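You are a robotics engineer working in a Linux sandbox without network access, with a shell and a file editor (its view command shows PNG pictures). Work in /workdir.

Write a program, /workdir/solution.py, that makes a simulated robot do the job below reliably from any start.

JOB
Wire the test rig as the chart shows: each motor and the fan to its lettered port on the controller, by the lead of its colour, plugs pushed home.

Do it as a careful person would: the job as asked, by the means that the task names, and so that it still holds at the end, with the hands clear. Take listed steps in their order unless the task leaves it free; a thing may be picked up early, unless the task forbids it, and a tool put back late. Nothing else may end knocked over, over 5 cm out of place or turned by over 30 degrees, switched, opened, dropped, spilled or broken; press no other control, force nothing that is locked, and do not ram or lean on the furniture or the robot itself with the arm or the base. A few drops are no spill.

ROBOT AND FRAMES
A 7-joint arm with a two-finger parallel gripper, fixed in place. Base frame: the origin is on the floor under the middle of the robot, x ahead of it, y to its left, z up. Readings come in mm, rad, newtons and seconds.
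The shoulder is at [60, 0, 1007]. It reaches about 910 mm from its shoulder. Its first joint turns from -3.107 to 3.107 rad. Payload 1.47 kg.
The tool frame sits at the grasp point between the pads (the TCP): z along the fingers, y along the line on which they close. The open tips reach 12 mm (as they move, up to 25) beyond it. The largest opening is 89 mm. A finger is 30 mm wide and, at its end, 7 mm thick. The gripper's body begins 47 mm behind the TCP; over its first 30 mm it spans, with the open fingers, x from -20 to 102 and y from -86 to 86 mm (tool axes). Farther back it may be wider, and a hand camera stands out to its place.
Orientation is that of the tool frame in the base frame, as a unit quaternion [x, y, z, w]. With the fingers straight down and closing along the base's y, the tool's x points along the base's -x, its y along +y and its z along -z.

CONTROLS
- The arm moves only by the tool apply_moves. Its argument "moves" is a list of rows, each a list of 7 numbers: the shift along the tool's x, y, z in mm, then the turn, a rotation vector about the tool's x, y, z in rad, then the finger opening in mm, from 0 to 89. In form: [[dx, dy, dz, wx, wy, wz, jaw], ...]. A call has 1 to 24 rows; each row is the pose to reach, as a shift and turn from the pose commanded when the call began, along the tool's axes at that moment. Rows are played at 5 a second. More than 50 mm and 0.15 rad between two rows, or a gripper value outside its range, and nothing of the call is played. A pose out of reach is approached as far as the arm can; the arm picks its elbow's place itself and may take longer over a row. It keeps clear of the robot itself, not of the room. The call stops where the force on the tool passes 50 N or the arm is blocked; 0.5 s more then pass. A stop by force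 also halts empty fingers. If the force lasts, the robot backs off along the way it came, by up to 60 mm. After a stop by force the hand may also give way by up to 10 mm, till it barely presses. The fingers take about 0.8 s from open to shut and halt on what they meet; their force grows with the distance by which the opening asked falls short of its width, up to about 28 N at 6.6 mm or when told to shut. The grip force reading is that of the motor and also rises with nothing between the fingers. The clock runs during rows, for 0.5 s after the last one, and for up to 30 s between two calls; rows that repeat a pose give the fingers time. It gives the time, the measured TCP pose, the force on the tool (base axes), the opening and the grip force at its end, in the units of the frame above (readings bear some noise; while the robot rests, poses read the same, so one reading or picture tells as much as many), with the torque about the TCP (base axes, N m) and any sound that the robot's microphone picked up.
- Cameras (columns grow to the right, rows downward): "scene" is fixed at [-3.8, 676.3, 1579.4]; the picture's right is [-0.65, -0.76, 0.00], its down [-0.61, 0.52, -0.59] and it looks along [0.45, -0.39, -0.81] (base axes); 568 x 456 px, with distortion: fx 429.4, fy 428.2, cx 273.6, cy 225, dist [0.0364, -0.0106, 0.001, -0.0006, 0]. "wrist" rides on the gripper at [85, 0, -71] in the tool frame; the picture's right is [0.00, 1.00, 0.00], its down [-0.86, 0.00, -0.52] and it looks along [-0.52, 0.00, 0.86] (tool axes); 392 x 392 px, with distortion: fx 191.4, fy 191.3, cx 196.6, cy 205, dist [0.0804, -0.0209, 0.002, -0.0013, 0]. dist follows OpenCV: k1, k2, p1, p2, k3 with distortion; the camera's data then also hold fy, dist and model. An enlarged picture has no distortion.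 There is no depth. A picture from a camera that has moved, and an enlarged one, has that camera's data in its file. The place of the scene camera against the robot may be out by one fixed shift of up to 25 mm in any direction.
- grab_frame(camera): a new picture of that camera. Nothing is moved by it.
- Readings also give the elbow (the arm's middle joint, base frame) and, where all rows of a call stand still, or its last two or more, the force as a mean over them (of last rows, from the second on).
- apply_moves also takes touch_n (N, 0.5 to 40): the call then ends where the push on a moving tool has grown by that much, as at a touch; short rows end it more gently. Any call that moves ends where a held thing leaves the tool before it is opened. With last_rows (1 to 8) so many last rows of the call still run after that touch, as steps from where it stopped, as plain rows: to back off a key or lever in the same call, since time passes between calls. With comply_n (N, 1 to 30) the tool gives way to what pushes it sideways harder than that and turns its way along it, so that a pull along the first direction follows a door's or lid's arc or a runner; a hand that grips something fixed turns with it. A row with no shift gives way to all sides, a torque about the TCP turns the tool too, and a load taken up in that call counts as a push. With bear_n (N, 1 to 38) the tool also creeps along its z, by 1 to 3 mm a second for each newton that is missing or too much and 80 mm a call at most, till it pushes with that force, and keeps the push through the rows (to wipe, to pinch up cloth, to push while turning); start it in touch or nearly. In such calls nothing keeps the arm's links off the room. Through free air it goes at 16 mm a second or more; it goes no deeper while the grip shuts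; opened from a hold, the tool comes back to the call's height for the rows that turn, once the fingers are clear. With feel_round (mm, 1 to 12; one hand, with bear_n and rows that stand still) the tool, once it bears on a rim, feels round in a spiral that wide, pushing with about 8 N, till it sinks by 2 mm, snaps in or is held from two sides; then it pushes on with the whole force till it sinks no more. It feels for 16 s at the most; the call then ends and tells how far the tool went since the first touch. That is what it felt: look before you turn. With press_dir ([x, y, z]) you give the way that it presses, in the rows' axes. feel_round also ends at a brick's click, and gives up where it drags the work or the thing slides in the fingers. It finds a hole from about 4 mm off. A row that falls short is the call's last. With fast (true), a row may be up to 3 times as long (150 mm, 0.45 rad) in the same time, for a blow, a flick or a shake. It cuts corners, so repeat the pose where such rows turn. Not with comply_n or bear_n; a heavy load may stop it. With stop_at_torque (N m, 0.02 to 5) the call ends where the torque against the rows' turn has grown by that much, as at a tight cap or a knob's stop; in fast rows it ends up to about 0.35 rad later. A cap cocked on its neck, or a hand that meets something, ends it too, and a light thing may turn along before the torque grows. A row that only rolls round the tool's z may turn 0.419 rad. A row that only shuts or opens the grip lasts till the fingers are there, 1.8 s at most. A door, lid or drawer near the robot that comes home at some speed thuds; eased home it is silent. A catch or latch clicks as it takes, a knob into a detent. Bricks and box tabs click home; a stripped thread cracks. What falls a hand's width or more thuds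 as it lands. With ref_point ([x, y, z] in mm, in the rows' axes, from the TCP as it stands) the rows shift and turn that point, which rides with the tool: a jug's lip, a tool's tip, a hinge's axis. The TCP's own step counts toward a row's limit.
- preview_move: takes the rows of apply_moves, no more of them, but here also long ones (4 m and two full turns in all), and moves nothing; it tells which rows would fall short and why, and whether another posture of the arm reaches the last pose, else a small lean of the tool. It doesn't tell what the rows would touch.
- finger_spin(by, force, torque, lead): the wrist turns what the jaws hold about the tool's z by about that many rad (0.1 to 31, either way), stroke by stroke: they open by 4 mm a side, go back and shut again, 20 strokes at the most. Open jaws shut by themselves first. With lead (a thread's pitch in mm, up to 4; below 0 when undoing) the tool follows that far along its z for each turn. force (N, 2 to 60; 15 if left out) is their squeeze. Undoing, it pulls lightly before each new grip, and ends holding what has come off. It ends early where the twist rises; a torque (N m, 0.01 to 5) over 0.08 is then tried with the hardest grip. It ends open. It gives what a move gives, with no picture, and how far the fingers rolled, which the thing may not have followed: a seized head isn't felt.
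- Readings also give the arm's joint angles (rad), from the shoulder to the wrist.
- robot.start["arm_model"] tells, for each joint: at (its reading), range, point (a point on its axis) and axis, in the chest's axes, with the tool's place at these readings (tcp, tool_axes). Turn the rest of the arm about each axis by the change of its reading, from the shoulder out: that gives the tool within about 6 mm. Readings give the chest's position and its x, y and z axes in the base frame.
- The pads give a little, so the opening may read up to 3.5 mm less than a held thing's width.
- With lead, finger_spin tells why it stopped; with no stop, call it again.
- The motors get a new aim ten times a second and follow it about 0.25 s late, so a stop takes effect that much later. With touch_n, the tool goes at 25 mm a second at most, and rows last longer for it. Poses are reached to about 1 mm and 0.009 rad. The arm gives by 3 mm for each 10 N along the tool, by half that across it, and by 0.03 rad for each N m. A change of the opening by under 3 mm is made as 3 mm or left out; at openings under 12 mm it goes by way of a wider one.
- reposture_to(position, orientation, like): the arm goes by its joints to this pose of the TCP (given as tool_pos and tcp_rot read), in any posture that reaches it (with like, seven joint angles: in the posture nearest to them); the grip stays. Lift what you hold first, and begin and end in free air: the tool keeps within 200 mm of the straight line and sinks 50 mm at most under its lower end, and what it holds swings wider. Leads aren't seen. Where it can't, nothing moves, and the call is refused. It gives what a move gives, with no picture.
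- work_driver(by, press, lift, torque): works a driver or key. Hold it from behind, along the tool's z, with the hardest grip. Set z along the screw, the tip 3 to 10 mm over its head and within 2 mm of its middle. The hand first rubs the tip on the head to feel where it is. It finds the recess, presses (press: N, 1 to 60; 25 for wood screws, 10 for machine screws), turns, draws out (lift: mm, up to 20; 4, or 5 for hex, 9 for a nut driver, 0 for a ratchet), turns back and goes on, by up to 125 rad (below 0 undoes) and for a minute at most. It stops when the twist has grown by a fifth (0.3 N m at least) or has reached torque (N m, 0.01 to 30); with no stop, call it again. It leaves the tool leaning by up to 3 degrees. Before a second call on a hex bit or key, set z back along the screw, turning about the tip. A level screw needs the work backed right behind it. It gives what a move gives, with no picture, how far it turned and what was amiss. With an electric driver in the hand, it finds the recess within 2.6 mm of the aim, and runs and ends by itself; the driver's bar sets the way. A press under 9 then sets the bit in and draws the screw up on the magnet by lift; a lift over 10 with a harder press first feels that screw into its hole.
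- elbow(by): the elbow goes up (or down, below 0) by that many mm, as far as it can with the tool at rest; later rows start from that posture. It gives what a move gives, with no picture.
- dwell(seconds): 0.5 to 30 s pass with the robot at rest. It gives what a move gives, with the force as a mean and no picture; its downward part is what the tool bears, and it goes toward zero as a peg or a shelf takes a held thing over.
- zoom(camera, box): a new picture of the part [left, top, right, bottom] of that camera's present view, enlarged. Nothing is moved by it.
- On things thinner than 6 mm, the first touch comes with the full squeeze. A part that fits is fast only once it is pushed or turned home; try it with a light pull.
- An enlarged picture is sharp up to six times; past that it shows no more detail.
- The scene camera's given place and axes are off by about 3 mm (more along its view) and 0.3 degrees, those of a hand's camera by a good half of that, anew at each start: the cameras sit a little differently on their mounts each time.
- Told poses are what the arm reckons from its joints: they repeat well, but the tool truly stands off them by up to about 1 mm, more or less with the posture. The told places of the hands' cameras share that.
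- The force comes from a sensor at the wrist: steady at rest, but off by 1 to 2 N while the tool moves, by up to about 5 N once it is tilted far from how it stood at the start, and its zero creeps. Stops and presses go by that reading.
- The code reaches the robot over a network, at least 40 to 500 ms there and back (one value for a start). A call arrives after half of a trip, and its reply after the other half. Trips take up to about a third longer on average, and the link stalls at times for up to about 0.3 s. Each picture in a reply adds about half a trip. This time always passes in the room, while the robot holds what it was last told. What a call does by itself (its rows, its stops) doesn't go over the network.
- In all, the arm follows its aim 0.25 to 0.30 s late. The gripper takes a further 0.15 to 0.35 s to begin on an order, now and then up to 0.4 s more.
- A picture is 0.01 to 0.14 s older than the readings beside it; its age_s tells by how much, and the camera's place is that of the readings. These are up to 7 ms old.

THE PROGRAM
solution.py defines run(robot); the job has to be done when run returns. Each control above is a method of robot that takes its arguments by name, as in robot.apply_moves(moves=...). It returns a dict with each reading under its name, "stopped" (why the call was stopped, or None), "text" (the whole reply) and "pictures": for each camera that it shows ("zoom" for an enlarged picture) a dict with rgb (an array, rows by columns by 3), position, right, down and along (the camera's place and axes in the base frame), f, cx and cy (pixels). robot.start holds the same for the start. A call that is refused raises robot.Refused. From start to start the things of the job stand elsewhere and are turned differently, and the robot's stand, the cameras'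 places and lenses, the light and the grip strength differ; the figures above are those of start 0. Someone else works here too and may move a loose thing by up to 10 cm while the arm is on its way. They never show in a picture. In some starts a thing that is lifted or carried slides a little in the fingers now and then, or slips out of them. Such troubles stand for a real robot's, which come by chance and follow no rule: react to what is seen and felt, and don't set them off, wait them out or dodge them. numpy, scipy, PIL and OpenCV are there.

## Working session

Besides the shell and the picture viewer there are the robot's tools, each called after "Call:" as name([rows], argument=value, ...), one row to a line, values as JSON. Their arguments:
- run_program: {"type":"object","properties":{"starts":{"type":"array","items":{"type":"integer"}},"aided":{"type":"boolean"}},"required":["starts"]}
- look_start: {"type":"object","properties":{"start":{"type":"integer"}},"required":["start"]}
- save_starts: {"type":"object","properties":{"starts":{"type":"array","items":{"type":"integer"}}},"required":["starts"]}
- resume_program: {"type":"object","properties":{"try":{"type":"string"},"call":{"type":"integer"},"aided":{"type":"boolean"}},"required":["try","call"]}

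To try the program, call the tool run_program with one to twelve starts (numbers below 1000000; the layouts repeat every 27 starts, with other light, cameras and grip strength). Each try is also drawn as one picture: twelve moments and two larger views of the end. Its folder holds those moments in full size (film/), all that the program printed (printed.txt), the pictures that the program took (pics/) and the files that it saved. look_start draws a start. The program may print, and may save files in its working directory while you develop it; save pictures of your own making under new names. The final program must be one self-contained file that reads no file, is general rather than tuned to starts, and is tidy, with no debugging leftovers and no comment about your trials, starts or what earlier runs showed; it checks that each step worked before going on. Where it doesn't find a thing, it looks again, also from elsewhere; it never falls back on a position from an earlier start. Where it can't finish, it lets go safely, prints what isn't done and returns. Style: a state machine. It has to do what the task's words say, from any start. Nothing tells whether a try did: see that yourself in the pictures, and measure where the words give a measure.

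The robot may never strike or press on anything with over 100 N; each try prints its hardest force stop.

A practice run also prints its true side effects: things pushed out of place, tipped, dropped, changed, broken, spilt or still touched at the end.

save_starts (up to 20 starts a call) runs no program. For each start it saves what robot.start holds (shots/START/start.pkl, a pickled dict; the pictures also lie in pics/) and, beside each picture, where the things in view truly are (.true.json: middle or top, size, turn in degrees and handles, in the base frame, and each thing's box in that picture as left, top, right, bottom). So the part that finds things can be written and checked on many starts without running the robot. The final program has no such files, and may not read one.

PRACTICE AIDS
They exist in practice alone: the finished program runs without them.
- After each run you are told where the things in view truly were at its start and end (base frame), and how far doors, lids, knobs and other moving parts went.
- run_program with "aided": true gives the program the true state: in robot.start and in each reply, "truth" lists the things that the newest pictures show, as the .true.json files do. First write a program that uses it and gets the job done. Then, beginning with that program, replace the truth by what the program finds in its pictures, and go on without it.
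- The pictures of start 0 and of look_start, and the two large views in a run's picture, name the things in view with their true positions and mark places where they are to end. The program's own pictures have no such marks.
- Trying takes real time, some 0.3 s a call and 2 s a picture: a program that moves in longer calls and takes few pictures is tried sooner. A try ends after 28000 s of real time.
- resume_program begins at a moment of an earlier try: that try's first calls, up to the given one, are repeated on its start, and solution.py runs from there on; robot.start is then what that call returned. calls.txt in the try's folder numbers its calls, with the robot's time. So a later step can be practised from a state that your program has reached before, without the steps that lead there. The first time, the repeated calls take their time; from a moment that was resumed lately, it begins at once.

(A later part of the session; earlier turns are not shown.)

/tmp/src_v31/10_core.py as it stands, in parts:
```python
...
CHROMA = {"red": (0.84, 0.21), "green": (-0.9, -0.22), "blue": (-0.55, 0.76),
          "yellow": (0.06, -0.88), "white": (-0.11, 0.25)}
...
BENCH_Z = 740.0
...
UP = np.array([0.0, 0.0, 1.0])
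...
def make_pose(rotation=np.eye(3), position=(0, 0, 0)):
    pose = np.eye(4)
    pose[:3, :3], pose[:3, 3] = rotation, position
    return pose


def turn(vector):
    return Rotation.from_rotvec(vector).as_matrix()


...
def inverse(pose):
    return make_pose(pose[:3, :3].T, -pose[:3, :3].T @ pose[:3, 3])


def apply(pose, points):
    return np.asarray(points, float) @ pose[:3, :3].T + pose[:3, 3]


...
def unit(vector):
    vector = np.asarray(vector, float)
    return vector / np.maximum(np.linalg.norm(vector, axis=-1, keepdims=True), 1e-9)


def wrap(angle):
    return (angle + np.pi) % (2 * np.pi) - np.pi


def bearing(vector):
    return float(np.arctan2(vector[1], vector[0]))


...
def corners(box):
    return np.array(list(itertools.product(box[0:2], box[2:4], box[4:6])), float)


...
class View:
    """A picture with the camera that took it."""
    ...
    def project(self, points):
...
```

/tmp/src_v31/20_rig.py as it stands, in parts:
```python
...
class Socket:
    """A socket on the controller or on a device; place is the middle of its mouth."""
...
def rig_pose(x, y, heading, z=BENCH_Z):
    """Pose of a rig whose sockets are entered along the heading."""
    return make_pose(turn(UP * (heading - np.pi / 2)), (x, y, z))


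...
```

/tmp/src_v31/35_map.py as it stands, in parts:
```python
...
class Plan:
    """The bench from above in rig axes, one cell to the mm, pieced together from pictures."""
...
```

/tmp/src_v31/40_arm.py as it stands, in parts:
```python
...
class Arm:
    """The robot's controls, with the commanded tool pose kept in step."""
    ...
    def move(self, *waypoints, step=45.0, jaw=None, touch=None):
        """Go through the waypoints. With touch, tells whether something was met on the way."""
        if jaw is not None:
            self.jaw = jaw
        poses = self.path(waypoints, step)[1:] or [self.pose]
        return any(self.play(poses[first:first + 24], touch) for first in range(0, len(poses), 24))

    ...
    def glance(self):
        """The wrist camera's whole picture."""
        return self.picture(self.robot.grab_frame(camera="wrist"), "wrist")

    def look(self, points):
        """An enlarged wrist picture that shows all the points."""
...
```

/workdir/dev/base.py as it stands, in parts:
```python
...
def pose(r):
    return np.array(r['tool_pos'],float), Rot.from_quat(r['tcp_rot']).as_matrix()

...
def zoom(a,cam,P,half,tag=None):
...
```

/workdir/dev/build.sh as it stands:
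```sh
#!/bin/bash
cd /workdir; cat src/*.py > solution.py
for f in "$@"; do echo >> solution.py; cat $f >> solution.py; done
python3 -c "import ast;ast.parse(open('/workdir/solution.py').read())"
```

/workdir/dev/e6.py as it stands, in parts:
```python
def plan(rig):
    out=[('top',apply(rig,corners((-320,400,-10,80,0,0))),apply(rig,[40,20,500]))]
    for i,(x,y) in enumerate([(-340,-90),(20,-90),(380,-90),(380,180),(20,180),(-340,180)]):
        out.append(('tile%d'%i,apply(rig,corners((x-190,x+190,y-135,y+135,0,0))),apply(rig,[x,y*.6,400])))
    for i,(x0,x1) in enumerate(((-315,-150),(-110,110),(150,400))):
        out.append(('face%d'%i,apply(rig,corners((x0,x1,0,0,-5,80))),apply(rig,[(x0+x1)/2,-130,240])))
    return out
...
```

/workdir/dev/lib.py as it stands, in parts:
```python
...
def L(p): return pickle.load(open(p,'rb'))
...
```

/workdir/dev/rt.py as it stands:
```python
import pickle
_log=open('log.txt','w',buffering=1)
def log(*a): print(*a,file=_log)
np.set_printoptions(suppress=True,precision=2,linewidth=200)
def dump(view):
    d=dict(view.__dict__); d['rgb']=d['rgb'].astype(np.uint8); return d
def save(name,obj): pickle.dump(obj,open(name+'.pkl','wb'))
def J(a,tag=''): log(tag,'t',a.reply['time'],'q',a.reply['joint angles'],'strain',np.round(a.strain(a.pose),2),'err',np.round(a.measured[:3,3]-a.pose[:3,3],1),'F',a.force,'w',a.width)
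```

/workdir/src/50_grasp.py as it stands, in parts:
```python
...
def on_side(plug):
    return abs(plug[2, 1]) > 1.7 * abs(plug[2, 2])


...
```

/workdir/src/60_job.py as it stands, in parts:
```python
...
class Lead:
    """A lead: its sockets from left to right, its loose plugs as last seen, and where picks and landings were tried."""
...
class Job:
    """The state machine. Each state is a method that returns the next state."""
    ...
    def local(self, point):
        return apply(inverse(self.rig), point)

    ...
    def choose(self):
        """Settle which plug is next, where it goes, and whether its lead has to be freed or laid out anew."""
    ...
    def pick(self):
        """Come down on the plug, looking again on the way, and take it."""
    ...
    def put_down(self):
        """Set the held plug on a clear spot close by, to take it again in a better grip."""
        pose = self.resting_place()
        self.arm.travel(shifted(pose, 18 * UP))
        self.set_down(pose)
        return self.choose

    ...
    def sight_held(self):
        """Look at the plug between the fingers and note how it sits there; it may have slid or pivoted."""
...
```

```bash
cd /workdir; sed -n 136,165p runs/032_start60/calls.txt | cut -c1-170; awk '$1>160 && $1<235' runs/032_start60/joints.txt | cut -c1-150; cat dev/x_land.py | head -60
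```

```text
136 158.1 s apply_moves
137 159.3 s apply_moves
138 161.2 s apply_moves
139 162.0 s apply_moves
140 162.1 s zoom
141 163.8 s apply_moves
142 164.8 s apply_moves
143 164.9 s zoom
144 167.9 s apply_moves
145 173.3 s apply_moves
146 179.3 s apply_moves
147 184.7 s apply_moves
148 190.2 s apply_moves
149 195.6 s apply_moves
150 201.0 s apply_moves
151 206.5 s apply_moves
152 210.1 s apply_moves
153 212.7 s apply_moves
154 215.8 s apply_moves
155 217.8 s apply_moves
156 217.9 s zoom
157 223.1 s apply_moves
158 224.2 s apply_moves
159 225.0 s apply_moves
160 227.1 s apply_moves
161 228.9 s apply_moves
162 230.7 s apply_moves
163 232.1 s apply_moves
164 234.9 s reposture_to
165 235.0 s zoom
161.2 pick -1.431 0.592 -0.387 1.915 0.267 0.637 0.648 | -72.0 -544.0 766.0 | 471.53 0.83 | 69.1 -205.1 1223.0 | -0.262 0.964 -0.01 -0.035
162.0 pick -1.431 0.592 -0.387 1.916 0.267 0.635 0.646 | -72.0 -544.0 766.0 | 470.95 0.83 | 69.1 -205.1 1223.0 | -0.262 0.964 -0.011 -0.036
163.8 pick -1.431 0.592 -0.387 1.916 0.267 0.635 0.646 | -72.0 -544.0 766.0 | 470.82 0.83 | 69.1 -204.0 1223.0 | -0.262 0.964 -0.011 -0.036
164.8 pick -1.396 0.478 -0.44 1.895 0.218 0.778 0.677 | -72.0 -542.0 825.0 | 476.03 0.83 | 69.1 -178.0 1244.9 | -0.258 0.966 -0.008 -0.03
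167.9 hoist -1.105 -0.251 -0.342 2.077 -0.096 1.302 1.204 | 92.0 -409.0 1040.0 | 435.74 1.12 | 33.1 14.1 1303.0 | -0.26 0.966 0.0 -0.004
173.3 hoist -1.035 -0.387 -0.084 1.88 -0.04 1.649 1.499 | 201.0 -320.0 1155.0 | 480.93 1.46 | 24.0 52.1 1298.0 | -0.26 0.966 0.0 -0.004
179.3 lay -0.909 -0.258 -0.387 1.745 -0.099 1.634 0.195 | 134.0 -390.0 1155.0 | 508.22 0.1 | 26.9 9.9 1302.8 | 0.737 -0.676 0.001 0.002
184.7 lay -0.892 -0.024 -0.651 1.518 -0.019 1.637 -1.204 | 65.0 -460.0 1156.0 | 551.04 -1.22 | 56.9 -47.0 1301.1 | 0.985 -0.17 -0.002 0.002
190.2 lay -1.121 0.248 -0.675 1.34 0.147 1.602 -2.477 | 4.0 -525.0 1122.0 | 578.31 -2.38 | 78.9 -115.0 1280.9 | 0.939 0.343 -0.004 0.0
195.6 lay -1.115 0.239 -0.675 1.372 0.141 1.578 -2.475 | 3.0 -524.0 1115.0 | 573.6 -2.38 | 79.0 -113.1 1282.1 | 0.939 0.343 -0.004 0.0
201.0 lay -1.11 0.232 -0.674 1.401 0.136 1.553 -2.473 | 3.0 -524.0 1108.0 | 569.22 -2.38 | 78.0 -111.2 1283.1 | 0.939 0.343 -0.004 0.0
206.5 lay -1.105 0.227 -0.672 1.429 0.133 1.531 -2.47 | 3.0 -524.0 1101.0 | 564.94 -2.38 | 78.2 -109.1 1283.1 | 0.939 0.343 -0.004 0.0
210.1 lay -1.103 0.223 -0.672 1.447 0.131 1.517 -2.47 | 3.0 -524.0 1097.0 | 562.17 -2.38 | 78.0 -107.9 1284.0 | 0.939 0.343 -0.004 0.0
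212.7 lay -0.969 -0.019 -0.611 1.888 -0.012 1.264 -2.276 | 53.0 -475.0 1026.0 | 478.56 -2.29 | 55.8 -48.1 1301.1 | 0.939 0.343 -0.001 0.002
215.8 pay_out -0.942 -0.236 -0.389 2.581 -0.134 0.784 -1.042 | 144.0 -349.0 868.0 | 303.16 -1.15 | 31.1 5.9 1303.0 | 0.996 -0.092 -0.003 0.001
217.8 insert -0.941 0.035 -0.368 2.466 0.059 0.585 -0.571 | 171.0 -405.0 828.0 | 335.38 -0.53 | 80.0 -59.1 1297.8 | 0.923 -0.383 0.026 0.017
223.1 put_down -0.855 0.056 -0.436 2.578 0.162 0.541 -2.217 | 168.0 -357.0 788.0 | 303.31 -2.1 | 84.9 -63.0 1297.0 | 0.923 0.382 0.031 -0.007
224.2 put_down -0.85 0.054 -0.438 2.576 0.154 0.545 -2.208 | 168.0 -357.0 789.0 | 304.13 -2.09 | 85.0 -62.0 1297.0 | 0.923 0.383 0.029 -0.007
225.0 put_down -0.852 0.051 -0.44 2.576 0.15 0.548 -2.208 | 167.0 -357.0 790.0 | 304.36 -2.1 | 83.9 -61.9 1297.0 | 0.923 0.383 0.03 -0.008
227.1 put_down -0.852 0.051 -0.44 2.576 0.152 0.548 -2.21 | 168.0 -357.0 790.0 | 304.56 -2.1 | 84.2 -61.2 1297.0 | 0.923 0.383 0.03 -0.008
228.9 put_down -0.857 -0.038 -0.452 2.56 0.068 0.641 -2.142 | 166.0 -358.0 818.0 | 308.81 -2.09 | 66.2 -42.1 1301.9 | 0.925 0.38 0.03 -0.007
230.7 put_down -0.866 -0.187 -0.419 2.532 -0.106 0.784 -1.983 | 165.0 -358.0 868.0 | 316.75 -2.07 | 39.1 -8.0 1303.9 | 0.925 0.38 0.001 -0.001
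232.1 choose -0.859 -0.36 -0.384 2.342 -0.145 1.14 -1.939 | 165.0 -358.0 978.0 | 368.37 -2.07 | 7.8 31.1 1298.0 | 0.925 0.38 0.001 0.0
234.9 choose -1.84 0.405 -0.038 1.239 0.079 1.47 -1.206 | -99.0 -573.0 1063.0 | 592.83 -1.16 | 15.0 -157.0 1256.1 | 0.943 -0.331 0.032 0.013
class Done(BaseException): pass
Job.rank=lambda self,lead:(lead.colour!=('yellow' if self.leads[3].plugs and abs(self.local(self.leads[3].plugs[0][:3,3])[0]+self.local(self.leads[3].plugs[1][:3,3])[0])<80 else 'white'))
def probe(tag,n):
    j=JOB[0]; out=[]
    for i in range(n):
        r=j.robot.grab_frame(camera='scene'); T=r['truth']; T=T['things'] if isinstance(T,dict) else T
        ps=[j.local(np.array(t['centre'])) for t in T if t['name'].startswith(j.lead.colour+' plug')]
        ps=[p for p in ps if np.linalg.norm(p-j.local(j.arm.pose[:3,3]))>60]
        out.append((' '.join('%d'%v for v in ps[0]) if ps else '-'))
    a=j.arm; h,lean=heading_and_lean(j.rig[:3,:3].T@a.pose[:3,:3])
    held=a.pose@j.held; reach,_=hanging(held[:3,:3],j.lead.length)
    log('   P',tag,'tool',np.round(j.local(a.pose[:3,3])),'h%d'%np.degrees(h),'lean',np.round(np.degrees(lean[:2])),'pred',np.round(j.local(held[:3,3]+reach)),out)
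_play=Arm.play
def play(self,poses,touch=None):
    t0=self.reply['time']
    r=_play(self,poses,touch)
    if _cur[0] in('hoist','lay','pay_out','insert'): probe('%s %drows %.1fs'%(_cur[0],len(poses),self.reply['time']-t0),1)
    return r
Arm.play=play
_rel=Job.release
def release(self):
    probe('seated',1); r=_rel(self)
    self.lead.rounds=99
    raise Done()
    return r
Job.release=release
_run=run
def run(robot):
    try: _run(robot)
    except Done: pass
```

```bash
cd /workdir; cat > dev/x_peek.py <<'E'
def run(robot):
    arm=Arm(robot); ims=[]
    T=robot.grab_frame(camera='scene'); v=View(T['pictures']['scene']); T=T['truth']; T=T['things'] if isinstance(T,dict) else T
    ps=[np.array(t['centre']) for t in T if t['name'].startswith('blue plug')]
    print('tool',arm.pose[:3,3],'plugs',ps)
    ims.append(arm.look(apply(arm.pose,corners((-10,35,-15,15,10,40)))).rgb)
    ims.append(arm.glance().rgb)
    far=max(ps,key=lambda p:np.linalg.norm(p-arm.pose[:3,3])) if ps else arm.pose[:3,3]-350*UP
    c,r=v.project(far).astype(int)
    ims.append(robot.zoom(camera='scene',box=[int(c-35),int(r-40),int(c+35),int(r+20)])['pictures']['zoom']['rgb'])
    cv2.imwrite('peek.png',np.hstack([cv2.resize(np.asarray(i).astype(np.uint8),(392,392)) for i in ims])[...,::-1])
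E
dev/build.sh dev/x_peek.py
```

```text
(no output)
```

Call:
resume_program(try="032_start60", call=145, aided=true)

```text
start 60: the program crashed; ended at 173 s after 0 calls; force stops 0; side effects: wi blue lead b is still touched; picture: runs/033_start60/film.png
truly, at the start (base frame, mm): red lead middle [259.0, -318.0, 742.0]; red plug middle [458.0, -159.0, 746.0], turned -58.0 degrees; red plug middle [79.0, -500.0, 746.0], turned 136.0 degrees; green lead middle [349.0, -191.0, 743.0]; green plug middle [490.0, -79.0, 746.0], turned -52.0 degrees; green plug middle [209.0, -302.0, 746.0], turned 128.0 degrees; blue lead middle [72.0, -457.0, 743.0]; blue plug middle [228.0, -369.0, 746.0], turned -63.0 degrees; blue plug middle [-81.0, -549.0, 746.0], turned 120.0 degrees; yellow lead middle [326.0, -517.0, 743.0]; yellow plug middle [479.0, -317.0, 746.0], turned -46.0 degrees; yellow plug middle [185.0, -727.0, 746.0], turned 142.0 degrees; white lead middle [435.0, -393.0, 742.0]; white plug middle [610.0, -171.0, 746.0], turned -37.0 degrees; white plug middle [250.0, -606.0, 746.0], turned 137.0 degrees; wiring chart middle [561.0, -626.0, 873.0], turned -129.0 degrees
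truly, at the end (base frame, mm): red lead middle [259.0, -318.0, 742.0]; red plug middle [458.0, -159.0, 746.0], turned -58.0 degrees; red plug middle [79.0, -500.0, 746.0], turned 136.0 degrees; green lead middle [295.0, -225.0, 764.0]; green plug middle [398.0, -249.0, 780.0], turned -135.0 degrees; green plug middle [320.0, -327.0, 781.0], turned -135.0 degrees; blue lead middle [210.0, -317.0, 951.0]; blue plug middle [216.0, -325.0, 772.0], turned -62.0 degrees; blue plug middle [187.0, -328.0, 1127.0], turned 120.0 degrees; yellow lead middle [326.0, -517.0, 743.0]; yellow plug middle [479.0, -317.0, 746.0], turned -46.0 degrees; yellow plug middle [185.0, -727.0, 746.0], turned 142.0 degrees; white lead middle [435.0, -393.0, 742.0]; white plug middle [610.0, -171.0, 746.0], turned -37.0 degrees; white plug middle [250.0, -606.0, 746.0], turned 137.0 degrees
Traceback (most recent call last):
  File "solution.py", line 1670, in run
    arm=Arm(robot); ims=[]
  File "solution.py", line 694, in __init__
    self.lens = View(robot.start["pictures"]["wrist"])
                     ~~~~~~~~~~~~~~~~~~~~~~~^^^^^^^^^
KeyError: 'wrist'
```

Call:
resume_program(try="032_start60", call=148, aided=true)

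```text
start 60: the program crashed; ended at 190 s after 0 calls; force stops 0; side effects: wi blue lead b is still touched; picture: runs/034_start60/film.png
truly, at the start (base frame, mm): red lead middle [259.0, -318.0, 742.0]; red plug middle [458.0, -159.0, 746.0], turned -58.0 degrees; red plug middle [79.0, -500.0, 746.0], turned 136.0 degrees; green lead middle [349.0, -191.0, 743.0]; green plug middle [490.0, -79.0, 746.0], turned -52.0 degrees; green plug middle [209.0, -302.0, 746.0], turned 128.0 degrees; blue lead middle [72.0, -457.0, 743.0]; blue plug middle [228.0, -369.0, 746.0], turned -63.0 degrees; blue plug middle [-81.0, -549.0, 746.0], turned 120.0 degrees; yellow lead middle [326.0, -517.0, 743.0]; yellow plug middle [479.0, -317.0, 746.0], turned -46.0 degrees; yellow plug middle [185.0, -727.0, 746.0], turned 142.0 degrees; white lead middle [435.0, -393.0, 742.0]; white plug middle [610.0, -171.0, 746.0], turned -37.0 degrees; white plug middle [250.0, -606.0, 746.0], turned 137.0 degrees; wiring chart middle [561.0, -626.0, 873.0], turned -129.0 degrees
truly, at the end (base frame, mm): red lead middle [259.0, -318.0, 742.0]; red plug middle [458.0, -159.0, 746.0], turned -58.0 degrees; red plug middle [79.0, -500.0, 746.0], turned 136.0 degrees; green lead middle [295.0, -225.0, 764.0]; green plug middle [398.0, -249.0, 780.0], turned -135.0 degrees; green plug middle [320.0, -327.0, 781.0], turned -135.0 degrees; blue lead middle [-16.0, -540.0, 924.0]; blue plug middle [5.0, -514.0, 757.0], turned 129.0 degrees; blue plug middle [16.0, -515.0, 1094.0], turned -51.0 degrees; yellow lead middle [326.0, -517.0, 743.0]; yellow plug middle [479.0, -317.0, 746.0], turned -46.0 degrees; yellow plug middle [185.0, -727.0, 746.0], turned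 142.0 degrees; white lead middle [435.0, -393.0, 742.0]; white plug middle [610.0, -171.0, 746.0], turned -37.0 degrees; white plug middle [250.0, -606.0, 746.0], turned 137.0 degrees
Traceback (most recent call last):
  File "solution.py", line 1670, in run
    arm=Arm(robot); ims=[]
  File "solution.py", line 694, in __init__
    self.lens = View(robot.start["pictures"]["wrist"])
                     ~~~~~~~~~~~~~~~~~~~~~~~^^^^^^^^^
KeyError: 'wrist'
```

Call:
resume_program(try="032_start60", call=152, aided=true)

```text
start 60: the program crashed; ended at 210 s after 0 calls; force stops 0; side effects: wi blue lead b is still touched; picture: runs/035_start60/film.png
truly, at the start (base frame, mm): red lead middle [259.0, -318.0, 742.0]; red plug middle [458.0, -159.0, 746.0], turned -58.0 degrees; red plug middle [79.0, -500.0, 746.0], turned 136.0 degrees; green lead middle [349.0, -191.0, 743.0]; green plug middle [490.0, -79.0, 746.0], turned -52.0 degrees; green plug middle [209.0, -302.0, 746.0], turned 128.0 degrees; blue lead middle [72.0, -457.0, 743.0]; blue plug middle [228.0, -369.0, 746.0], turned -63.0 degrees; blue plug middle [-81.0, -549.0, 746.0], turned 120.0 degrees; yellow lead middle [326.0, -517.0, 743.0]; yellow plug middle [479.0, -317.0, 746.0], turned -46.0 degrees; yellow plug middle [185.0, -727.0, 746.0], turned 142.0 degrees; white lead middle [435.0, -393.0, 742.0]; white plug middle [610.0, -171.0, 746.0], turned -37.0 degrees; white plug middle [250.0, -606.0, 746.0], turned 137.0 degrees; wiring chart middle [561.0, -626.0, 873.0], turned -129.0 degrees
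truly, at the end (base frame, mm): red lead middle [259.0, -318.0, 742.0]; red plug middle [458.0, -159.0, 746.0], turned -58.0 degrees; red plug middle [79.0, -500.0, 746.0], turned 136.0 degrees; green lead middle [295.0, -225.0, 764.0]; green plug middle [398.0, -249.0, 780.0], turned -135.0 degrees; green plug middle [320.0, -327.0, 781.0], turned -135.0 degrees; blue lead middle [-26.0, -548.0, 903.0]; blue plug middle [1.0, -518.0, 751.0], turned 129.0 degrees; blue plug middle [16.0, -515.0, 1068.0], turned -51.0 degrees; yellow lead middle [326.0, -517.0, 743.0]; yellow plug middle [479.0, -317.0, 746.0], turned -46.0 degrees; yellow plug middle [185.0, -727.0, 746.0], turned 142.0 degrees; white lead middle [435.0, -393.0, 742.0]; white plug middle [610.0, -171.0, 746.0], turned -37.0 degrees; white plug middle [250.0, -606.0, 746.0], turned 137.0 degrees
Traceback (most recent call last):
  File "solution.py", line 1670, in run
    arm=Arm(robot); ims=[]
  File "solution.py", line 694, in __init__
    self.lens = View(robot.start["pictures"]["wrist"])
                     ~~~~~~~~~~~~~~~~~~~~~~~^^^^^^^^^
KeyError: 'wrist'
```

Call:
resume_program(try="032_start60", call=153, aided=true)

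```text
start 60: the program crashed; ended at 213 s after 0 calls; force stops 0; side effects: wi blue lead b is still touched; picture: runs/036_start60/film.png
truly, at the start (base frame, mm): red lead middle [259.0, -318.0, 742.0]; red plug middle [458.0, -159.0, 746.0], turned -58.0 degrees; red plug middle [79.0, -500.0, 746.0], turned 136.0 degrees; green lead middle [349.0, -191.0, 743.0]; green plug middle [490.0, -79.0, 746.0], turned -52.0 degrees; green plug middle [209.0, -302.0, 746.0], turned 128.0 degrees; blue lead middle [72.0, -457.0, 743.0]; blue plug middle [228.0, -369.0, 746.0], turned -63.0 degrees; blue plug middle [-81.0, -549.0, 746.0], turned 120.0 degrees; yellow lead middle [326.0, -517.0, 743.0]; yellow plug middle [479.0, -317.0, 746.0], turned -46.0 degrees; yellow plug middle [185.0, -727.0, 746.0], turned 142.0 degrees; white lead middle [435.0, -393.0, 742.0]; white plug middle [610.0, -171.0, 746.0], turned -37.0 degrees; white plug middle [250.0, -606.0, 746.0], turned 137.0 degrees; wiring chart middle [561.0, -626.0, 873.0], turned -129.0 degrees
truly, at the end (base frame, mm): red lead middle [259.0, -318.0, 742.0]; red plug middle [458.0, -159.0, 746.0], turned -58.0 degrees; red plug middle [79.0, -500.0, 746.0], turned 136.0 degrees; green lead middle [295.0, -225.0, 764.0]; green plug middle [398.0, -249.0, 780.0], turned -135.0 degrees; green plug middle [320.0, -327.0, 781.0], turned -135.0 degrees; blue lead middle [-10.0, -531.0, 862.0]; blue plug middle [-2.0, -520.0, 747.0], turned 129.0 degrees; blue plug middle [66.0, -465.0, 998.0], turned -51.0 degrees; yellow lead middle [326.0, -517.0, 743.0]; yellow plug middle [479.0, -317.0, 746.0], turned -46.0 degrees; yellow plug middle [185.0, -727.0, 746.0], turned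 142.0 degrees; white lead middle [435.0, -393.0, 742.0]; white plug middle [610.0, -171.0, 746.0], turned -37.0 degrees; white plug middle [250.0, -606.0, 746.0], turned 137.0 degrees
Traceback (most recent call last):
  File "solution.py", line 1670, in run
    arm=Arm(robot); ims=[]
  File "solution.py", line 694, in __init__
    self.lens = View(robot.start["pictures"]["wrist"])
                     ~~~~~~~~~~~~~~~~~~~~~~~^^^^^^^^^
KeyError: 'wrist'
```

```bash
cd /workdir; cat src/30_plug.py; grep -h " held " runs/0[23]*/log.txt | awk '{print $3, $(NF-2)}' | awk '($2>25||$2<-10)&&$2<140&&$2>-140' | sort -k2 -n | tr '\n' ';'
```

```text
# ---------------------------------------------------------------- fitting outlines

@dataclass
class Part:
    """A convex piece of a thing: the hull of the vertices, grown by the radius."""
    vertices: np.ndarray
    radius: float = 0.0
    colour: str = ""

    @property
    def box(self):
        return np.column_stack([self.vertices.min(0) - self.radius, self.vertices.max(0) + self.radius]).ravel()

    def contour(self, eye):
        """Points along the outline as seen from the eye, the outward direction at each, and its weight."""
        middle = self.vertices.mean(0)
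        sight = unit(middle - eye)
        rays = self.vertices - eye
        flat = rays @ linalg.null_space(sight[None]) / (rays @ sight)[:, None]
        ring = self.vertices[cv2.convexHull(flat.astype(np.float32) * 1000, returnPoints=False).ravel()]
        samples = []
        for start, end in zip(ring, np.roll(ring, 1, axis=0)):
            normal = np.cross(end - start, unit(start - eye))
            count = int(np.linalg.norm(normal) / 0.8)
            normal = unit(normal) * np.sign(normal @ (start - middle))
            if count > 2:
                points = np.linspace(start, end, count + 1)[1:-1] + normal * self.radius
                samples += [[*point, *normal, count ** -0.5] for point in points]
        return np.reshape(samples, (-1, 7))


def plug_parts(colour, square):
    tip, wide, high = (22, 3.15, 3.15) if square else (21, 6, 2.5)
    shoulder = corners((tip - 1, tip - 1, -wide, wide, -high, high))
    return [Part(corners((-10.8, 10.8, -7.8, 7.8, -4.8, 4.8)), 1.2, colour),
            Part(corners((12, tip - 1, -wide, wide, -high, high))),
            Part(np.vstack([shoulder, corners((tip, tip, 1 - wide, wide - 1, 1 - high, high - 1))]))]


def finger_parts(opening):
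    parts = []
    for side, (inner, outer, length, tip) in itertools.product((-1, 1), ((0, 2, 15, 23), (2, 7, 16, 24))):
        span = side * (opening / 2 + np.array([inner, outer]))
        rounded = [corners((-length + cut, length - cut, *span, -14, tip - 1 + cut)) for cut in (0, 1)]
        parts.append(Part(np.vstack(rounded), 0, "black"))
    return parts


class Outline:
    """Fits the outline of a thing to a picture.

    Screens are boxes in the thing's axes that hide what is behind them; masked pixels are left out."""

    step = 0.1

    def __init__(self, view, parts, screens=(), mask=False):
        self.view, self.parts, self.screens = view, parts, list(screens)
        self.mask = np.zeros(view.shape, np.uint8) | mask
        smooth, bench = cv2.GaussianBlur(view.rgb, (0, 0), 0.8), bench_colour(view.rgb)
        self.colour = log_colour(smooth) - bench
        self.shades = np.sqrt((smooth + 4) / np.exp(bench[2]))
        self.covers = {part.colour: tint(self.colour, part.colour).astype(np.float32) for part in parts if part.colour}

    def profiles(self, pose, reach, blur):
        """For points on the outline: how a change of pose moves each along its normal, its weight,
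        the contrast along that normal, and how far the part's colour ends there."""
        eye = apply(inverse(pose), self.view.origin)
        places = np.arange(-round(reach / self.step), round(reach / self.step) + 1) * self.step
        found = []
        for part in self.parts:
            samples = part.contour(eye)
            sight = samples[:, None, :3] + unit(eye - samples[:, :3])[:, None] * np.geomspace(0.3, 30, 14)[:, None]
            others = self.screens + [other.box for other in self.parts if other is not part]
            samples = samples[box_distance(sight, others).min(1, initial=1) > 0]
            points, normals = samples[:, :3], samples[:, 3:6]
            if not len(points):
                continue
            pixels = self.view.project(apply(pose, points[:, None] + places[:, None] * normals[:, None]))
            pixels = pixels.astype(np.float32)
            shades = cv2.remap(self.shades, pixels, None, cv2.INTER_LINEAR)
            slope = ndimage.gaussian_filter1d(shades, blur / self.step, axis=1, order=1, mode="nearest")
            contrast = np.linalg.norm(slope, axis=-1) * max(blur, 0.25) / self.step * 2.5
            ending = np.full(contrast.shape, 0.5)
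            if part.colour:
                covered = cv2.remap(self.covers[part.colour], pixels, None, cv2.INTER_LINEAR)
                ending = ndimage.correlate1d(covered, np.repeat([1, 0, -1], (6, 7, 6)) / 6, mode="nearest")
            masked = cv2.remap(self.mask, pixels, None, cv2.INTER_NEAREST) > 0
            weights = samples[:, 6] * np.where(masked[:, len(places) // 2], 0.1, 1)
            contrast *= self.view.inside(pixels, 4 + 3 * blur) & ~masked
            found.append((np.hstack([normals, np.cross(points, normals)]), weights, contrast, ending))
        return places, *map(np.concatenate, zip(*found))

    def search(self, pose, reach, turns):
        """The best of the pose's turned variants, shifted across the line of sight by up to reach."""
        results = []
        for vector in turns:
            variant = pose @ make_pose(turn(vector))
            places, slopes, weights, contrast, ending = self.profiles(variant, 1.5 * reach + 1, 0.3)
            strength = np.tanh(contrast / 0.12) * (1 + ending) - 0.7 * np.tanh(ndimage.uniform_filter1d(contrast, 25) / 0.12)
            across = linalg.null_space(apply(inverse(variant), self.view.origin)[None]).T
            shifts = np.array(list(itertools.product(np.arange(-reach, reach + 0.1, 0.25), repeat=2))) @ across
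            columns = np.round((shifts @ slopes[:, :3].T - places[0]) / self.step).astype(int)
            scores = strength[np.arange(len(weights)), columns] @ weights / weights.sum()
            scores -= 0.03 * np.linalg.norm(shifts, axis=1) / reach + 0.1 * np.linalg.norm(vector)
            results.append((scores.max(), variant @ make_pose(position=shifts[np.argmax(scores)])))
        return max(results, key=lambda result: result[0])[1]

    def refine(self, pose, spread):
        """The pose drawn onto the nearest edges, and the share of the outline that has one.

        spread tells how far it may be off along and about its own axes."""
        stiffness = np.diag(1 / np.square(spread))
        start, change = pose, np.zeros(6)
        for reach in (0.9, 0.7, 0.5, 0.4, 0.35):
            places, slopes, weights, contrast, ending = self.profiles(pose, reach + 1, 0.1)
            best = np.argmax(contrast * (1.2 + ending) * np.exp(-0.5 * (places / reach) ** 2), axis=1)
            peak = contrast[np.arange(len(best)), best]
            bump = np.maximum(contrast - 0.6 * peak[:, None], 0) * (abs(places - places[best, None]) < 0.45) + 1e-9
            offsets, sure = bump @ places / bump.sum(1), ramp(peak, 0.03, 0.12)
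            update = np.zeros(6)
            for tolerance in np.geomspace(reach, reach / 3, 4):
                trust = weights * sure / (1 + ((offsets - slopes @ update) / tolerance) ** 2) / 0.2 ** 2
                update = np.linalg.solve(slopes.T * trust @ slopes + stiffness,
                                         slopes.T * trust @ offsets - stiffness @ change)
            change += update
            pose = start @ make_pose(turn(change[3:]), change[:3])
        return pose, np.average(sure * (abs(offsets - slopes @ update) < 0.25), weights=weights)

    def shows_colour(self, pose):
        """Whether much of the first part is nearer to its own colour than to that of any other lead."""
        chroma = self.colour[self.view.outline(apply(pose, self.parts[0].vertices)) & (self.mask == 0)][:, :2]
        nearest = np.linalg.norm(chroma[:, None] - 0.8 * np.array(list(CHROMA.values())), axis=-1).argmin(1)
        return np.sum(nearest == list(CHROMA).index(self.parts[0].colour)) > 0.35 * len(chroma)

    def fit_plug(self, pose, reach, swings, spread):
        """Pose of a plug near the given one, and how well it matches.

        swings are the turns to try, in order, as (axis, degrees either way)."""
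        for axis, swing in swings:
            angles = np.radians(np.arange(-swing, swing + 1, 3 if axis else 6))
            pose = self.search(pose, reach, np.outer(angles, np.eye(3)[axis]))
            reach = min(reach, 3)
        pose, match = self.refine(pose, spread)
        return pose, match * self.shows_colour(pose)

    def find_plug(self, guesses, reach, swings, spread):
        """The best fit that any of the guesses leads to, or None; each is a pose and its handicap."""
        best, best_match = None, 0.63
        for guess, handicap in guesses:
            if best_match + handicap < 0.88:
                pose, match = self.fit_plug(guess, reach, swings, spread)
                if match - handicap > best_match:
                    best, best_match = pose, match - handicap
        return best
0.61 -49.6;0.76 -48.9;0.84 -35.6;0.63 -31.8;0.57 -22.3;0.73 -17.5;0.82 -17.4;0.88 -15.2;0.97 -14.4;0.92 -14.2;0.98 -14.2;0.77 -13.4;0.95 -12.8;0.82 -10.6;0.96 -10.5;0.71 -10.3;0.85 -10.1;0.98 26.9;0.95 28.7;0.47 38.4;0.61 66.4;0.75 122.7;
```

```bash
cd /workdir; for s in 61 64 69 70; do echo == $s; grep -B3 -A3 "PUSH MISS" runs/032_start$s/log.txt | grep -v "INSERT\|^--" | cut -c1-330; done
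```

```text
== 61
   fit033 held 0.88 (138.8 -57.3 65.8 h-2 u-0 r-0) moved [ 0.  -0.3  0. ] intool [ 8.9  0.3 23.3] pitch 3.9 roll 4.9
   fit034 held 0.94 (39.3 -52.6 68.4 h90 u-0 r-1) moved [ 0.  -0.1  0.1] intool [ 9.   0.4 23.2] pitch 3.9 roll 5.7
   PUSH MISS False red socket [40.1 -0.2 39.5] aim 0.5  err [ -0.1 -14.6   1.3] F [0. 0. 1.] [(5, 6.7), (8, 5.3), (11, 4.0), (14, 3.4), (16, 3.0), (21, 2.9), (24, 2.6), (0, 14.6), 't14']
   fit035 held 0.98 (40.3 -52.4 69.1 h91 u-2 r0) moved [-0.   0.  -0.2] intool [ 8.9  0.4 23.4] pitch 5.8 roll 5.0
   PUSH MISS False red socket [40.1 -0.2 39.5] aim 2.5 felt err [ -0.4 -14.5   2.6] F [0. 0. 0.] [(9, 7.9), (1, 3.1), (5, 3.0), (10, 2.9), (13, 2.7), (18, 2.6), (22, 2.4), (0, 14.5), 't22']
   fit036 held 0.98 (39.8 -52.6 68.6 h90 u-2 r0) moved [-0.1 -0.  -0.1] intool [ 8.8  0.4 23.4] pitch 7.3 roll 4.5
   PUSH HIT True red socket [40.1 -0.2 39.5] aim -1.5 felt err [-1.2  1.8  0.3] F [-0. -1.  0.] [(7, 7.0), (10, 6.2), (14, 6.1), (1, -1.8), 't16']
427 RELEASE red
== 64
694 PAY_OUT white
   fit056 held 1.00 (-1.6 -52.6 71.4 h90 u1 r-2) moved [0.2 0.1 0. ] intool [ 7.2  0.1 23.9] pitch 3.7 roll -3.7
   PUSH MISS False white socket [-0.1  0.2 39.6] aim 0.5  err [  0.2 -14.5   0. ] F [ 0.  0. -0.] [(6, 6.1), (9, 5.1), (12, 4.6), (16, 3.7), (18, 2.6), (21, 2.1), (0, 14.5), 't11']
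   fit057 held 0.90 (0.2 -50.9 69.8 h89 u-3 r-0) moved [ 0.1 -0.  -0.3] intool [ 7.3  0.1 24.2] pitch 6.8 roll -3.5
   PUSH MISS False white socket [-0.1  0.2 39.6] aim 2.5  err [  0.2 -15.3  -0.2] F [-0.  0. -0.] [(4, 7.5), (6, 5.8), (10, 4.9), (14, 4.1), (19, 3.6), (23, 3.3), (0, 15.3), 't11']
   fit058 held 0.84 (-0.1 -53.1 68.8 h90 u-2 r-0) moved [-0.  -0.  -0.1] intool [ 7.2  0.1 24.4] pitch 9.0 roll -3.4
   PUSH HIT True white socket [-0.1  0.2 39.6] aim -1.5  err [ 0.2 -1.  -0.9] F [ 0. -8.  0.] [(7, 6.0), (10, 5.1), (13, 4.2), (8, 1.0), 't7']
734 RELEASE white
== 69
610 PAY_OUT white
   fit052 held 0.92 (0.7 -51.8 69.5 h90 u0 r-1) moved [ 0.  -0.1 -0.1] intool [ 8.4  0.2 25.3] pitch 11.7 roll 3.0
   PUSH MISS False white socket [ 0.1  0.1 40. ] aim 0.5  err [ -1.  -15.6   0.5] F [ 0.  0. -1.] [(6, 7.4), (9, 5.7), (12, 5.5), (16, 5.3), (21, 4.7), (0, 15.6), 't10']
   fit053 held 0.95 (-0.3 -52.3 69.8 h90 u-2 r-0) moved [-0.1 -0.1 -0.2] intool [ 8.3  0.3 25.4] pitch 14.1 roll 3.5
   PUSH MISS False white socket [ 0.1  0.1 40. ] aim 2.5 felt err [ -2.1 -14.2   1.4] F [ 0.  0. -1.] [(12, 10.1), (0, 2.8), (7, 2.7), (12, 2.6), (15, 2.4), (20, 2.4), (23, 2.2), (0, 14.2), 't23']
   fit054 held 0.95 (0.6 -51.1 69.7 h90 u-1 r-0) moved [-0.  -0.  -0.2] intool [ 8.2  0.3 25.6] pitch 15.3 roll 3.8
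   PUSH MISS False white socket [ 0.1  0.1 40. ] aim -1.5 felt err [ -2.2 -14.8   2.3] F [ 0.  0. -1.] [(10, 8.4), (1, 2.2), (7, 2.1), (12, 1.9), (14, 1.8), (20, 1.7), (23, 1.5), (0, 14.8), 't21']
674 PUT_DOWN white
684 CHOOSE white
   plan10 white ['(422.0 -86.0 6.0 h42 u0 r0)', '(-50.0 -108.0 6.0 h150 u0 r0)'] take (-50.0 -108.0 6.0 h150 u0 r0) cost 0.0 firm to 0 
== 70
620 PAY_OUT yellow
   fit064 held 0.94 (-40.1 -50.9 67.5 h91 u0 r-0) moved [-0.1 -0.  -0.1] intool [ 8.4  0.1 22.5] pitch 4.2 roll 0.5
   PUSH MISS False yellow socket [-40.   -0.   39.9] aim 0.5  err [ -0.2 -14.8  -0.1] F [ 0.  1. -0.] [(5, 6.3), (7, 5.0), (9, 4.5), (13, 3.3), (14, 1.0), (17, 0.8), (21, 0.7), (-1, 14.8), 't10']
   fit065 held 0.93 (-39.7 -52.3 69.9 h90 u-2 r-1) moved [ 0.1 -0.1 -0.2] intool [ 8.5  0.2 22.7] pitch 5.4 roll 1.3
   PUSH HIT True yellow socket [-40.   -0.   39.9] aim 2.5  err [-0.1  0.8  0.2] F [  0. -13.   2.] [(4, 6.4), (7, 5.8), (10, 4.5), (14, 3.4), (17, 3.1), (13, -0.8), 't7']
644 RELEASE yellow
```

```bash
cd /workdir; sed -n 1,60p src/20_rig.py; grep -n "rigs_true" dev/*.py | head -3; awk '$2>285 && $2<300' runs/032_start60/calls.txt; grep lens runs/032_start60/log.txt
```

```text
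# ---------------------------------------------------------------- the rig

@dataclass
class Socket:
    """A socket on the controller or on a device; place is the middle of its mouth."""
    place: np.ndarray
    square: bool
    on_controller: bool
    colour: str = ""
    filled: bool = False
    home: bool = False


def rig_pose(x, y, heading, z=BENCH_Z):
    """Pose of a rig whose sockets are entered along the heading."""
    return make_pose(turn(UP * (heading - np.pi / 2)), (x, y, z))


def face_frame(rig, point):
    """Axes at a point of the rig's front: x to the right, y up."""
    return make_pose(np.column_stack([rig[:3, 0], UP, -rig[:3, 1]]), point)


def find_rig(view):
    """Rough pose of the rig from one picture, and how well it fits (1 at best)."""
    colour = log_colour(cv2.GaussianBlur(view.rgb, (0, 0), 0.7)) - bench_colour(view.rgb)
    dark = ramp(colour[..., 2], -0.1, -0.3) * ramp(colour[..., 1], 0.02, 0.16) * ~view.hidden
    foreign = np.maximum(ramp(colour[..., 1], 0.08, 0.18), ramp(colour[..., 2], -0.55, -0.9)) * ~view.hidden
    devices = rig_boxes()[2:]

    def misfit(guess):
        pose = rig_pose(guess[0], guess[1], guess[2] / 200)
        box = view.outline_boxes(pose, [CONTROLLER])
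        rest = view.outline_boxes(pose, devices) & ~box
        rim = view.outline_boxes(pose, [(-320, 406, -14, 84, 0, 60), (-122, 122, -14, 84, 0, 76)])
        rim &= ~(box | rest)
        parts = (dark[box & ~view.hidden], foreign[rest & ~view.hidden], 1 - foreign[rim & ~view.hidden])
        if min(len(part) for part in parts) < 150:
            return 0.0
        return -np.prod([part.mean() for part in parts]) ** (1 / 3)

    step = 5.0
    xs, ys = np.arange(-500, 1100, step), np.arange(-1000, 1000, step)
    grid = np.stack([*np.meshgrid(xs, ys), np.full((len(ys), len(xs)), BENCH_Z + 62)], -1)
    pixels = view.project(grid).astype(np.float32)
    top_dark, top_foreign = (cv2.remap(layer.astype(np.float32), pixels, None, cv2.INTER_LINEAR)
                             for layer in (dark, foreign))
    offsets = np.stack([*np.meshgrid(*[np.arange(-80, 81) * step] * 2), np.zeros((161, 161))], -1)
    guesses = []
    for heading in np.radians(np.arange(-120, 121, 4)):
        x, y, _ = np.moveaxis(apply(inverse(rig_pose(0, 0, heading, 0)), offsets), -1, 0)
        row = abs(y - 35) < 25
        masks = (row & (abs(x) < 100), row & (abs(x[..., None] - DEVICE_XS).min(-1) < 20),
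                 (abs(abs(y - 35) - 100) < 15) & (abs(x - 40) < 330))
        box, rest, rim = (cv2.filter2D(layer, -1, (mask / mask.sum()).astype(np.float32))
                          for layer, mask in zip((top_dark, top_foreign, top_foreign), masks))
        ahead = grid[..., :2] @ level(heading)[:2]
        score = box * rest * (1 - rim) * ((ahead > 340) & (np.linalg.norm(grid[..., :2], axis=-1) < 850))
dev/t_face.py:2:TR=L('dev/rigs_true.pkl')
dev/t_grasp.py:23:pickle.dump(TR,open('dev/rigs_true.pkl','wb'))
dev/t_lean.py:2:TR=L('dev/rigs_true.pkl')
199 285.6 s apply_moves
200 286.4 s apply_moves
201 287.2 s apply_moves
202 288.1 s apply_moves
203 288.9 s apply_moves
204 289.7 s apply_moves
205 291.1 s apply_moves
206 292.3 s apply_moves
207 293.8 s apply_moves
208 293.9 s zoom
209 295.6 s apply_moves
210 297.0 s reposture_to
211 297.1 s zoom
212 299.6 s reposture_to
   lens [-1.29  0.39  0.73] 0.62
```

```bash
cd /workdir; cat > dev/x_boot.py <<'E'
def boot(robot,origin,heading,filled,lens):
    """A job for a resumed moment."""
    robot.start={**robot.start,**robot.grab_frame(camera='wrist')}
    j=Job(robot); j.arm.lens_error=np.array(lens); j.arm.jaw=26.0
    j.rig=rig_pose(*origin,np.radians(heading))
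    xs={'red':(-275,40),'green':(-190,-80),'blue':(80,190),'yellow':(-40,275),'white':(0,365)}
    S=[Socket(apply(j.rig,[x,0,40]),c=='white',abs(x)<100,c,x in filled,x in filled) for c in xs for x in xs[c]]
    S.sort(key=lambda s:j.local(s.place)[0])
    j.leads=[Lead(c,[s for s in S if s.colour==c]) for c in CHROMA]
    j.plan=Plan(j.rig,S)
    return j
E
cat > dev/x_kink.py <<'E'
def run(robot):
    j=boot(robot,(255.5,-392.5),-45,(-190,-80,190),[-1.29,.39,.73]); arm=j.arm
    lead=j.lead=j.leads[2]; lead.plugs=[j.rig@make_pose(turn(UP*3.14),(6,-108,6))]
    seat=lead.sockets[1].place
    for delta in (0,25,50):
        j.plan.fresh[:]=False; lead.rolls=0; lead.misses.clear()
        s=j.choose()
        if s!=j.pick: log('no pick',s); return
        j.pick()
        if not on_side(j.held): log('FLAT'); return
        boot_=seat-33*j.rig[:3,1]
        way=unit(j.rig[:3,:3]@[-1,-.25,0])
        def at(d):
            plug=arm.pose@j.held
            rot=turn(UP*wrap(bearing(way)-np.radians(delta)-bearing(plug[:3,0])))
            tail=boot_+way*d; tail[2]=BENCH_Z+60
            R=rot@plug[:3,:3]
            return make_pose(R,tail+20*R[:,0])@inverse(j.held)
        arm.move(at(lead.length-75),step=20)
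        f0=arm.force
        for d in range(-72,-20,2):
            arm.move(at(lead.length+d)); f=(arm.force-f0)@way
            log('  pull',d,'%.1f'%f)
            if f<-2.5: break
        arm.move(at(lead.length-110),step=20)
        j.sight_held()
        j.socket,j.anchor=lead.sockets[0],seat
        j.put_down()
    j.plan.fresh[:]=False; j.choose()
E
dev/build.sh dev/rt.py dev/trace.py dev/x_boot.py dev/x_kink.py; python3 - <<'E'
import numpy as np
p=np.array([264,-384.]); print(p+12*np.array([np.cos(-np.pi/4),np.sin(-np.pi/4)]))
E
python3 -c "
exec(open('/workdir/dev/lib.py').read())
T=L('dev/rigs_true.pkl'); print(T[6])"
```

```text
[ 272.48528137 -392.48528137]
[[  -0.7     0.72    0.    270.29]
 [  -0.72   -0.7     0.   -394.5 ]
 [   0.      0.      1.    740.  ]
 [   0.      0.      0.      1.  ]]
```

```bash
cd /workdir; sed -i 's/(255.5,-392.5),-45/(272.5,-392.5),-45/' dev/x_kink.py; dev/build.sh dev/rt.py dev/trace.py dev/x_boot.py dev/x_kink.py
```

```text
(no output)
```

Call:
resume_program(try="032_start60", call=208)

```text
start 60: the program crashed; ended at 294 s after 1 calls; force stops 0; side effects: none; picture: runs/037_start60/film.png
truly, at the start (base frame, mm): red lead middle [259.0, -318.0, 742.0]; red plug middle [458.0, -159.0, 746.0], turned -58.0 degrees; red plug middle [79.0, -500.0, 746.0], turned 136.0 degrees; green lead middle [349.0, -191.0, 743.0]; green plug middle [490.0, -79.0, 746.0], turned -52.0 degrees; green plug middle [209.0, -302.0, 746.0], turned 128.0 degrees; blue lead middle [72.0, -457.0, 743.0]; blue plug middle [228.0, -369.0, 746.0], turned -63.0 degrees; blue plug middle [-81.0, -549.0, 746.0], turned 120.0 degrees; yellow lead middle [326.0, -517.0, 743.0]; yellow plug middle [479.0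, -317.0, 746.0], turned -46.0 degrees; yellow plug middle [185.0, -727.0, 746.0], turned 142.0 degrees; white lead middle [435.0, -393.0, 742.0]; white plug middle [610.0, -171.0, 746.0], turned -37.0 degrees; white plug middle [250.0, -606.0, 746.0], turned 137.0 degrees; wiring chart middle [561.0, -626.0, 873.0], turned -129.0 degrees
truly, at the end (base frame, mm): red lead middle [259.0, -318.0, 742.0]; red plug middle [458.0, -159.0, 746.0], turned -58.0 degrees; red plug middle [79.0, -500.0, 746.0], turned 136.0 degrees; green lead middle [295.0, -225.0, 764.0]; green plug middle [398.0, -249.0, 780.0], turned -135.0 degrees; green plug middle [320.0, -327.0, 781.0], turned -135.0 degrees; blue lead middle [84.0, -410.0, 756.0]; blue plug middle [129.0, -518.0, 780.0], turned -135.0 degrees; blue plug middle [190.0, -323.0, 749.0], turned -29.0 degrees; yellow lead middle [326.0, -517.0, 743.0]; yellow plug middle [479.0, -317.0, 746.0], turned -46.0 degrees; yellow plug middle [185.0, -727.0, 746.0], turned 142.0 degrees; white lead middle [435.0, -393.0, 742.0]; white plug middle [610.0, -171.0, 746.0], turned -37.0 degrees
Traceback (most recent call last):
  File "solution.py", line 1790, in run
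    s=j.choose()
  File "solution.py", line 1691, in new
    def new(self,*a,**k): return f(old,self,*a,**k)
                                 ~^^^^^^^^^^^^^^^^^
  File "solution.py", line 1749, in _state
    try: r=old(self)
           ~~~^^^^^^
  File "solution.py", line 1111, in choose
    self.locate()
    ~~~~~~~~~~~^^
  File "solution.py", line 1525, in locate
    if len(self.plan.plugs(lead.colour)) < len(lead.empty):
           ~~~~~~~~~~~~~~~^^^^^^^^^^^^^
  File "solution.py", line 628, in plugs
    own, black, white = self.layer(name), tint(self.colour, "black"), tint(self.colour, "white")
                        ~~~~~~~~~~^^^^^^
  File "solution.py", line 588, in layer
    cover = tint(self.colour, name).astype(np.float32) * ~self.bulk
                                                         ^^^^^^^^^^
TypeError: bad operand type for unary ~: 'NoneType'
```

```bash
cd /workdir; sed -i 's/^    j.plan=Plan(j.rig,S)$/    j.plan=Plan(j.rig,S); j.survey()/' dev/x_boot.py; dev/build.sh dev/rt.py dev/trace.py dev/x_boot.py dev/x_kink.py
```

```text
(no output)
```

Call:
resume_program(try="032_start60", call=208)

```text
start 60: the program ran to its end; ended at 475 s after 156 calls; force stops 0; side effects: none; picture: runs/038_start60/film.png
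truly, at the start (base frame, mm): red lead middle [259.0, -318.0, 742.0]; red plug middle [458.0, -159.0, 746.0], turned -58.0 degrees; red plug middle [79.0, -500.0, 746.0], turned 136.0 degrees; green lead middle [349.0, -191.0, 743.0]; green plug middle [490.0, -79.0, 746.0], turned -52.0 degrees; green plug middle [209.0, -302.0, 746.0], turned 128.0 degrees; blue lead middle [72.0, -457.0, 743.0]; blue plug middle [228.0, -369.0, 746.0], turned -63.0 degrees; blue plug middle [-81.0, -549.0, 746.0], turned 120.0 degrees; yellow lead middle [326.0, -517.0, 743.0]; yellow plug middle [479.0, -317.0, 746.0], turned -46.0 degrees; yellow plug middle [185.0, -727.0, 746.0], turned 142.0 degrees; white lead middle [435.0, -393.0, 742.0]; white plug middle [610.0, -171.0, 746.0], turned -37.0 degrees; white plug middle [250.0, -606.0, 746.0], turned 137.0 degrees; wiring chart middle [561.0, -626.0, 873.0], turned -129.0 degrees
truly, at the end (base frame, mm): red lead middle [259.0, -318.0, 743.0]; red plug middle [458.0, -159.0, 746.0], turned -58.0 degrees; red plug middle [79.0, -500.0, 746.0], turned 136.0 degrees; green lead middle [295.0, -225.0, 764.0]; green plug middle [398.0, -249.0, 780.0], turned -135.0 degrees; green plug middle [320.0, -327.0, 781.0], turned -135.0 degrees; blue lead middle [100.0, -367.0, 756.0]; blue plug middle [128.0, -517.0, 780.0], turned -136.0 degrees; blue plug middle [205.0, -263.0, 749.0], turned -5.0 degrees; yellow lead middle [326.0, -517.0, 743.0]; yellow plug middle [479.0, -317.0, 746.0], turned -46.0 degrees; yellow plug middle [185.0, -727.0, 746.0], turned 142.0 degrees; white lead middle [435.0, -393.0, 742.0]; white plug middle [610.0, -171.0, 746.0], turned -37.0 degrees
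```

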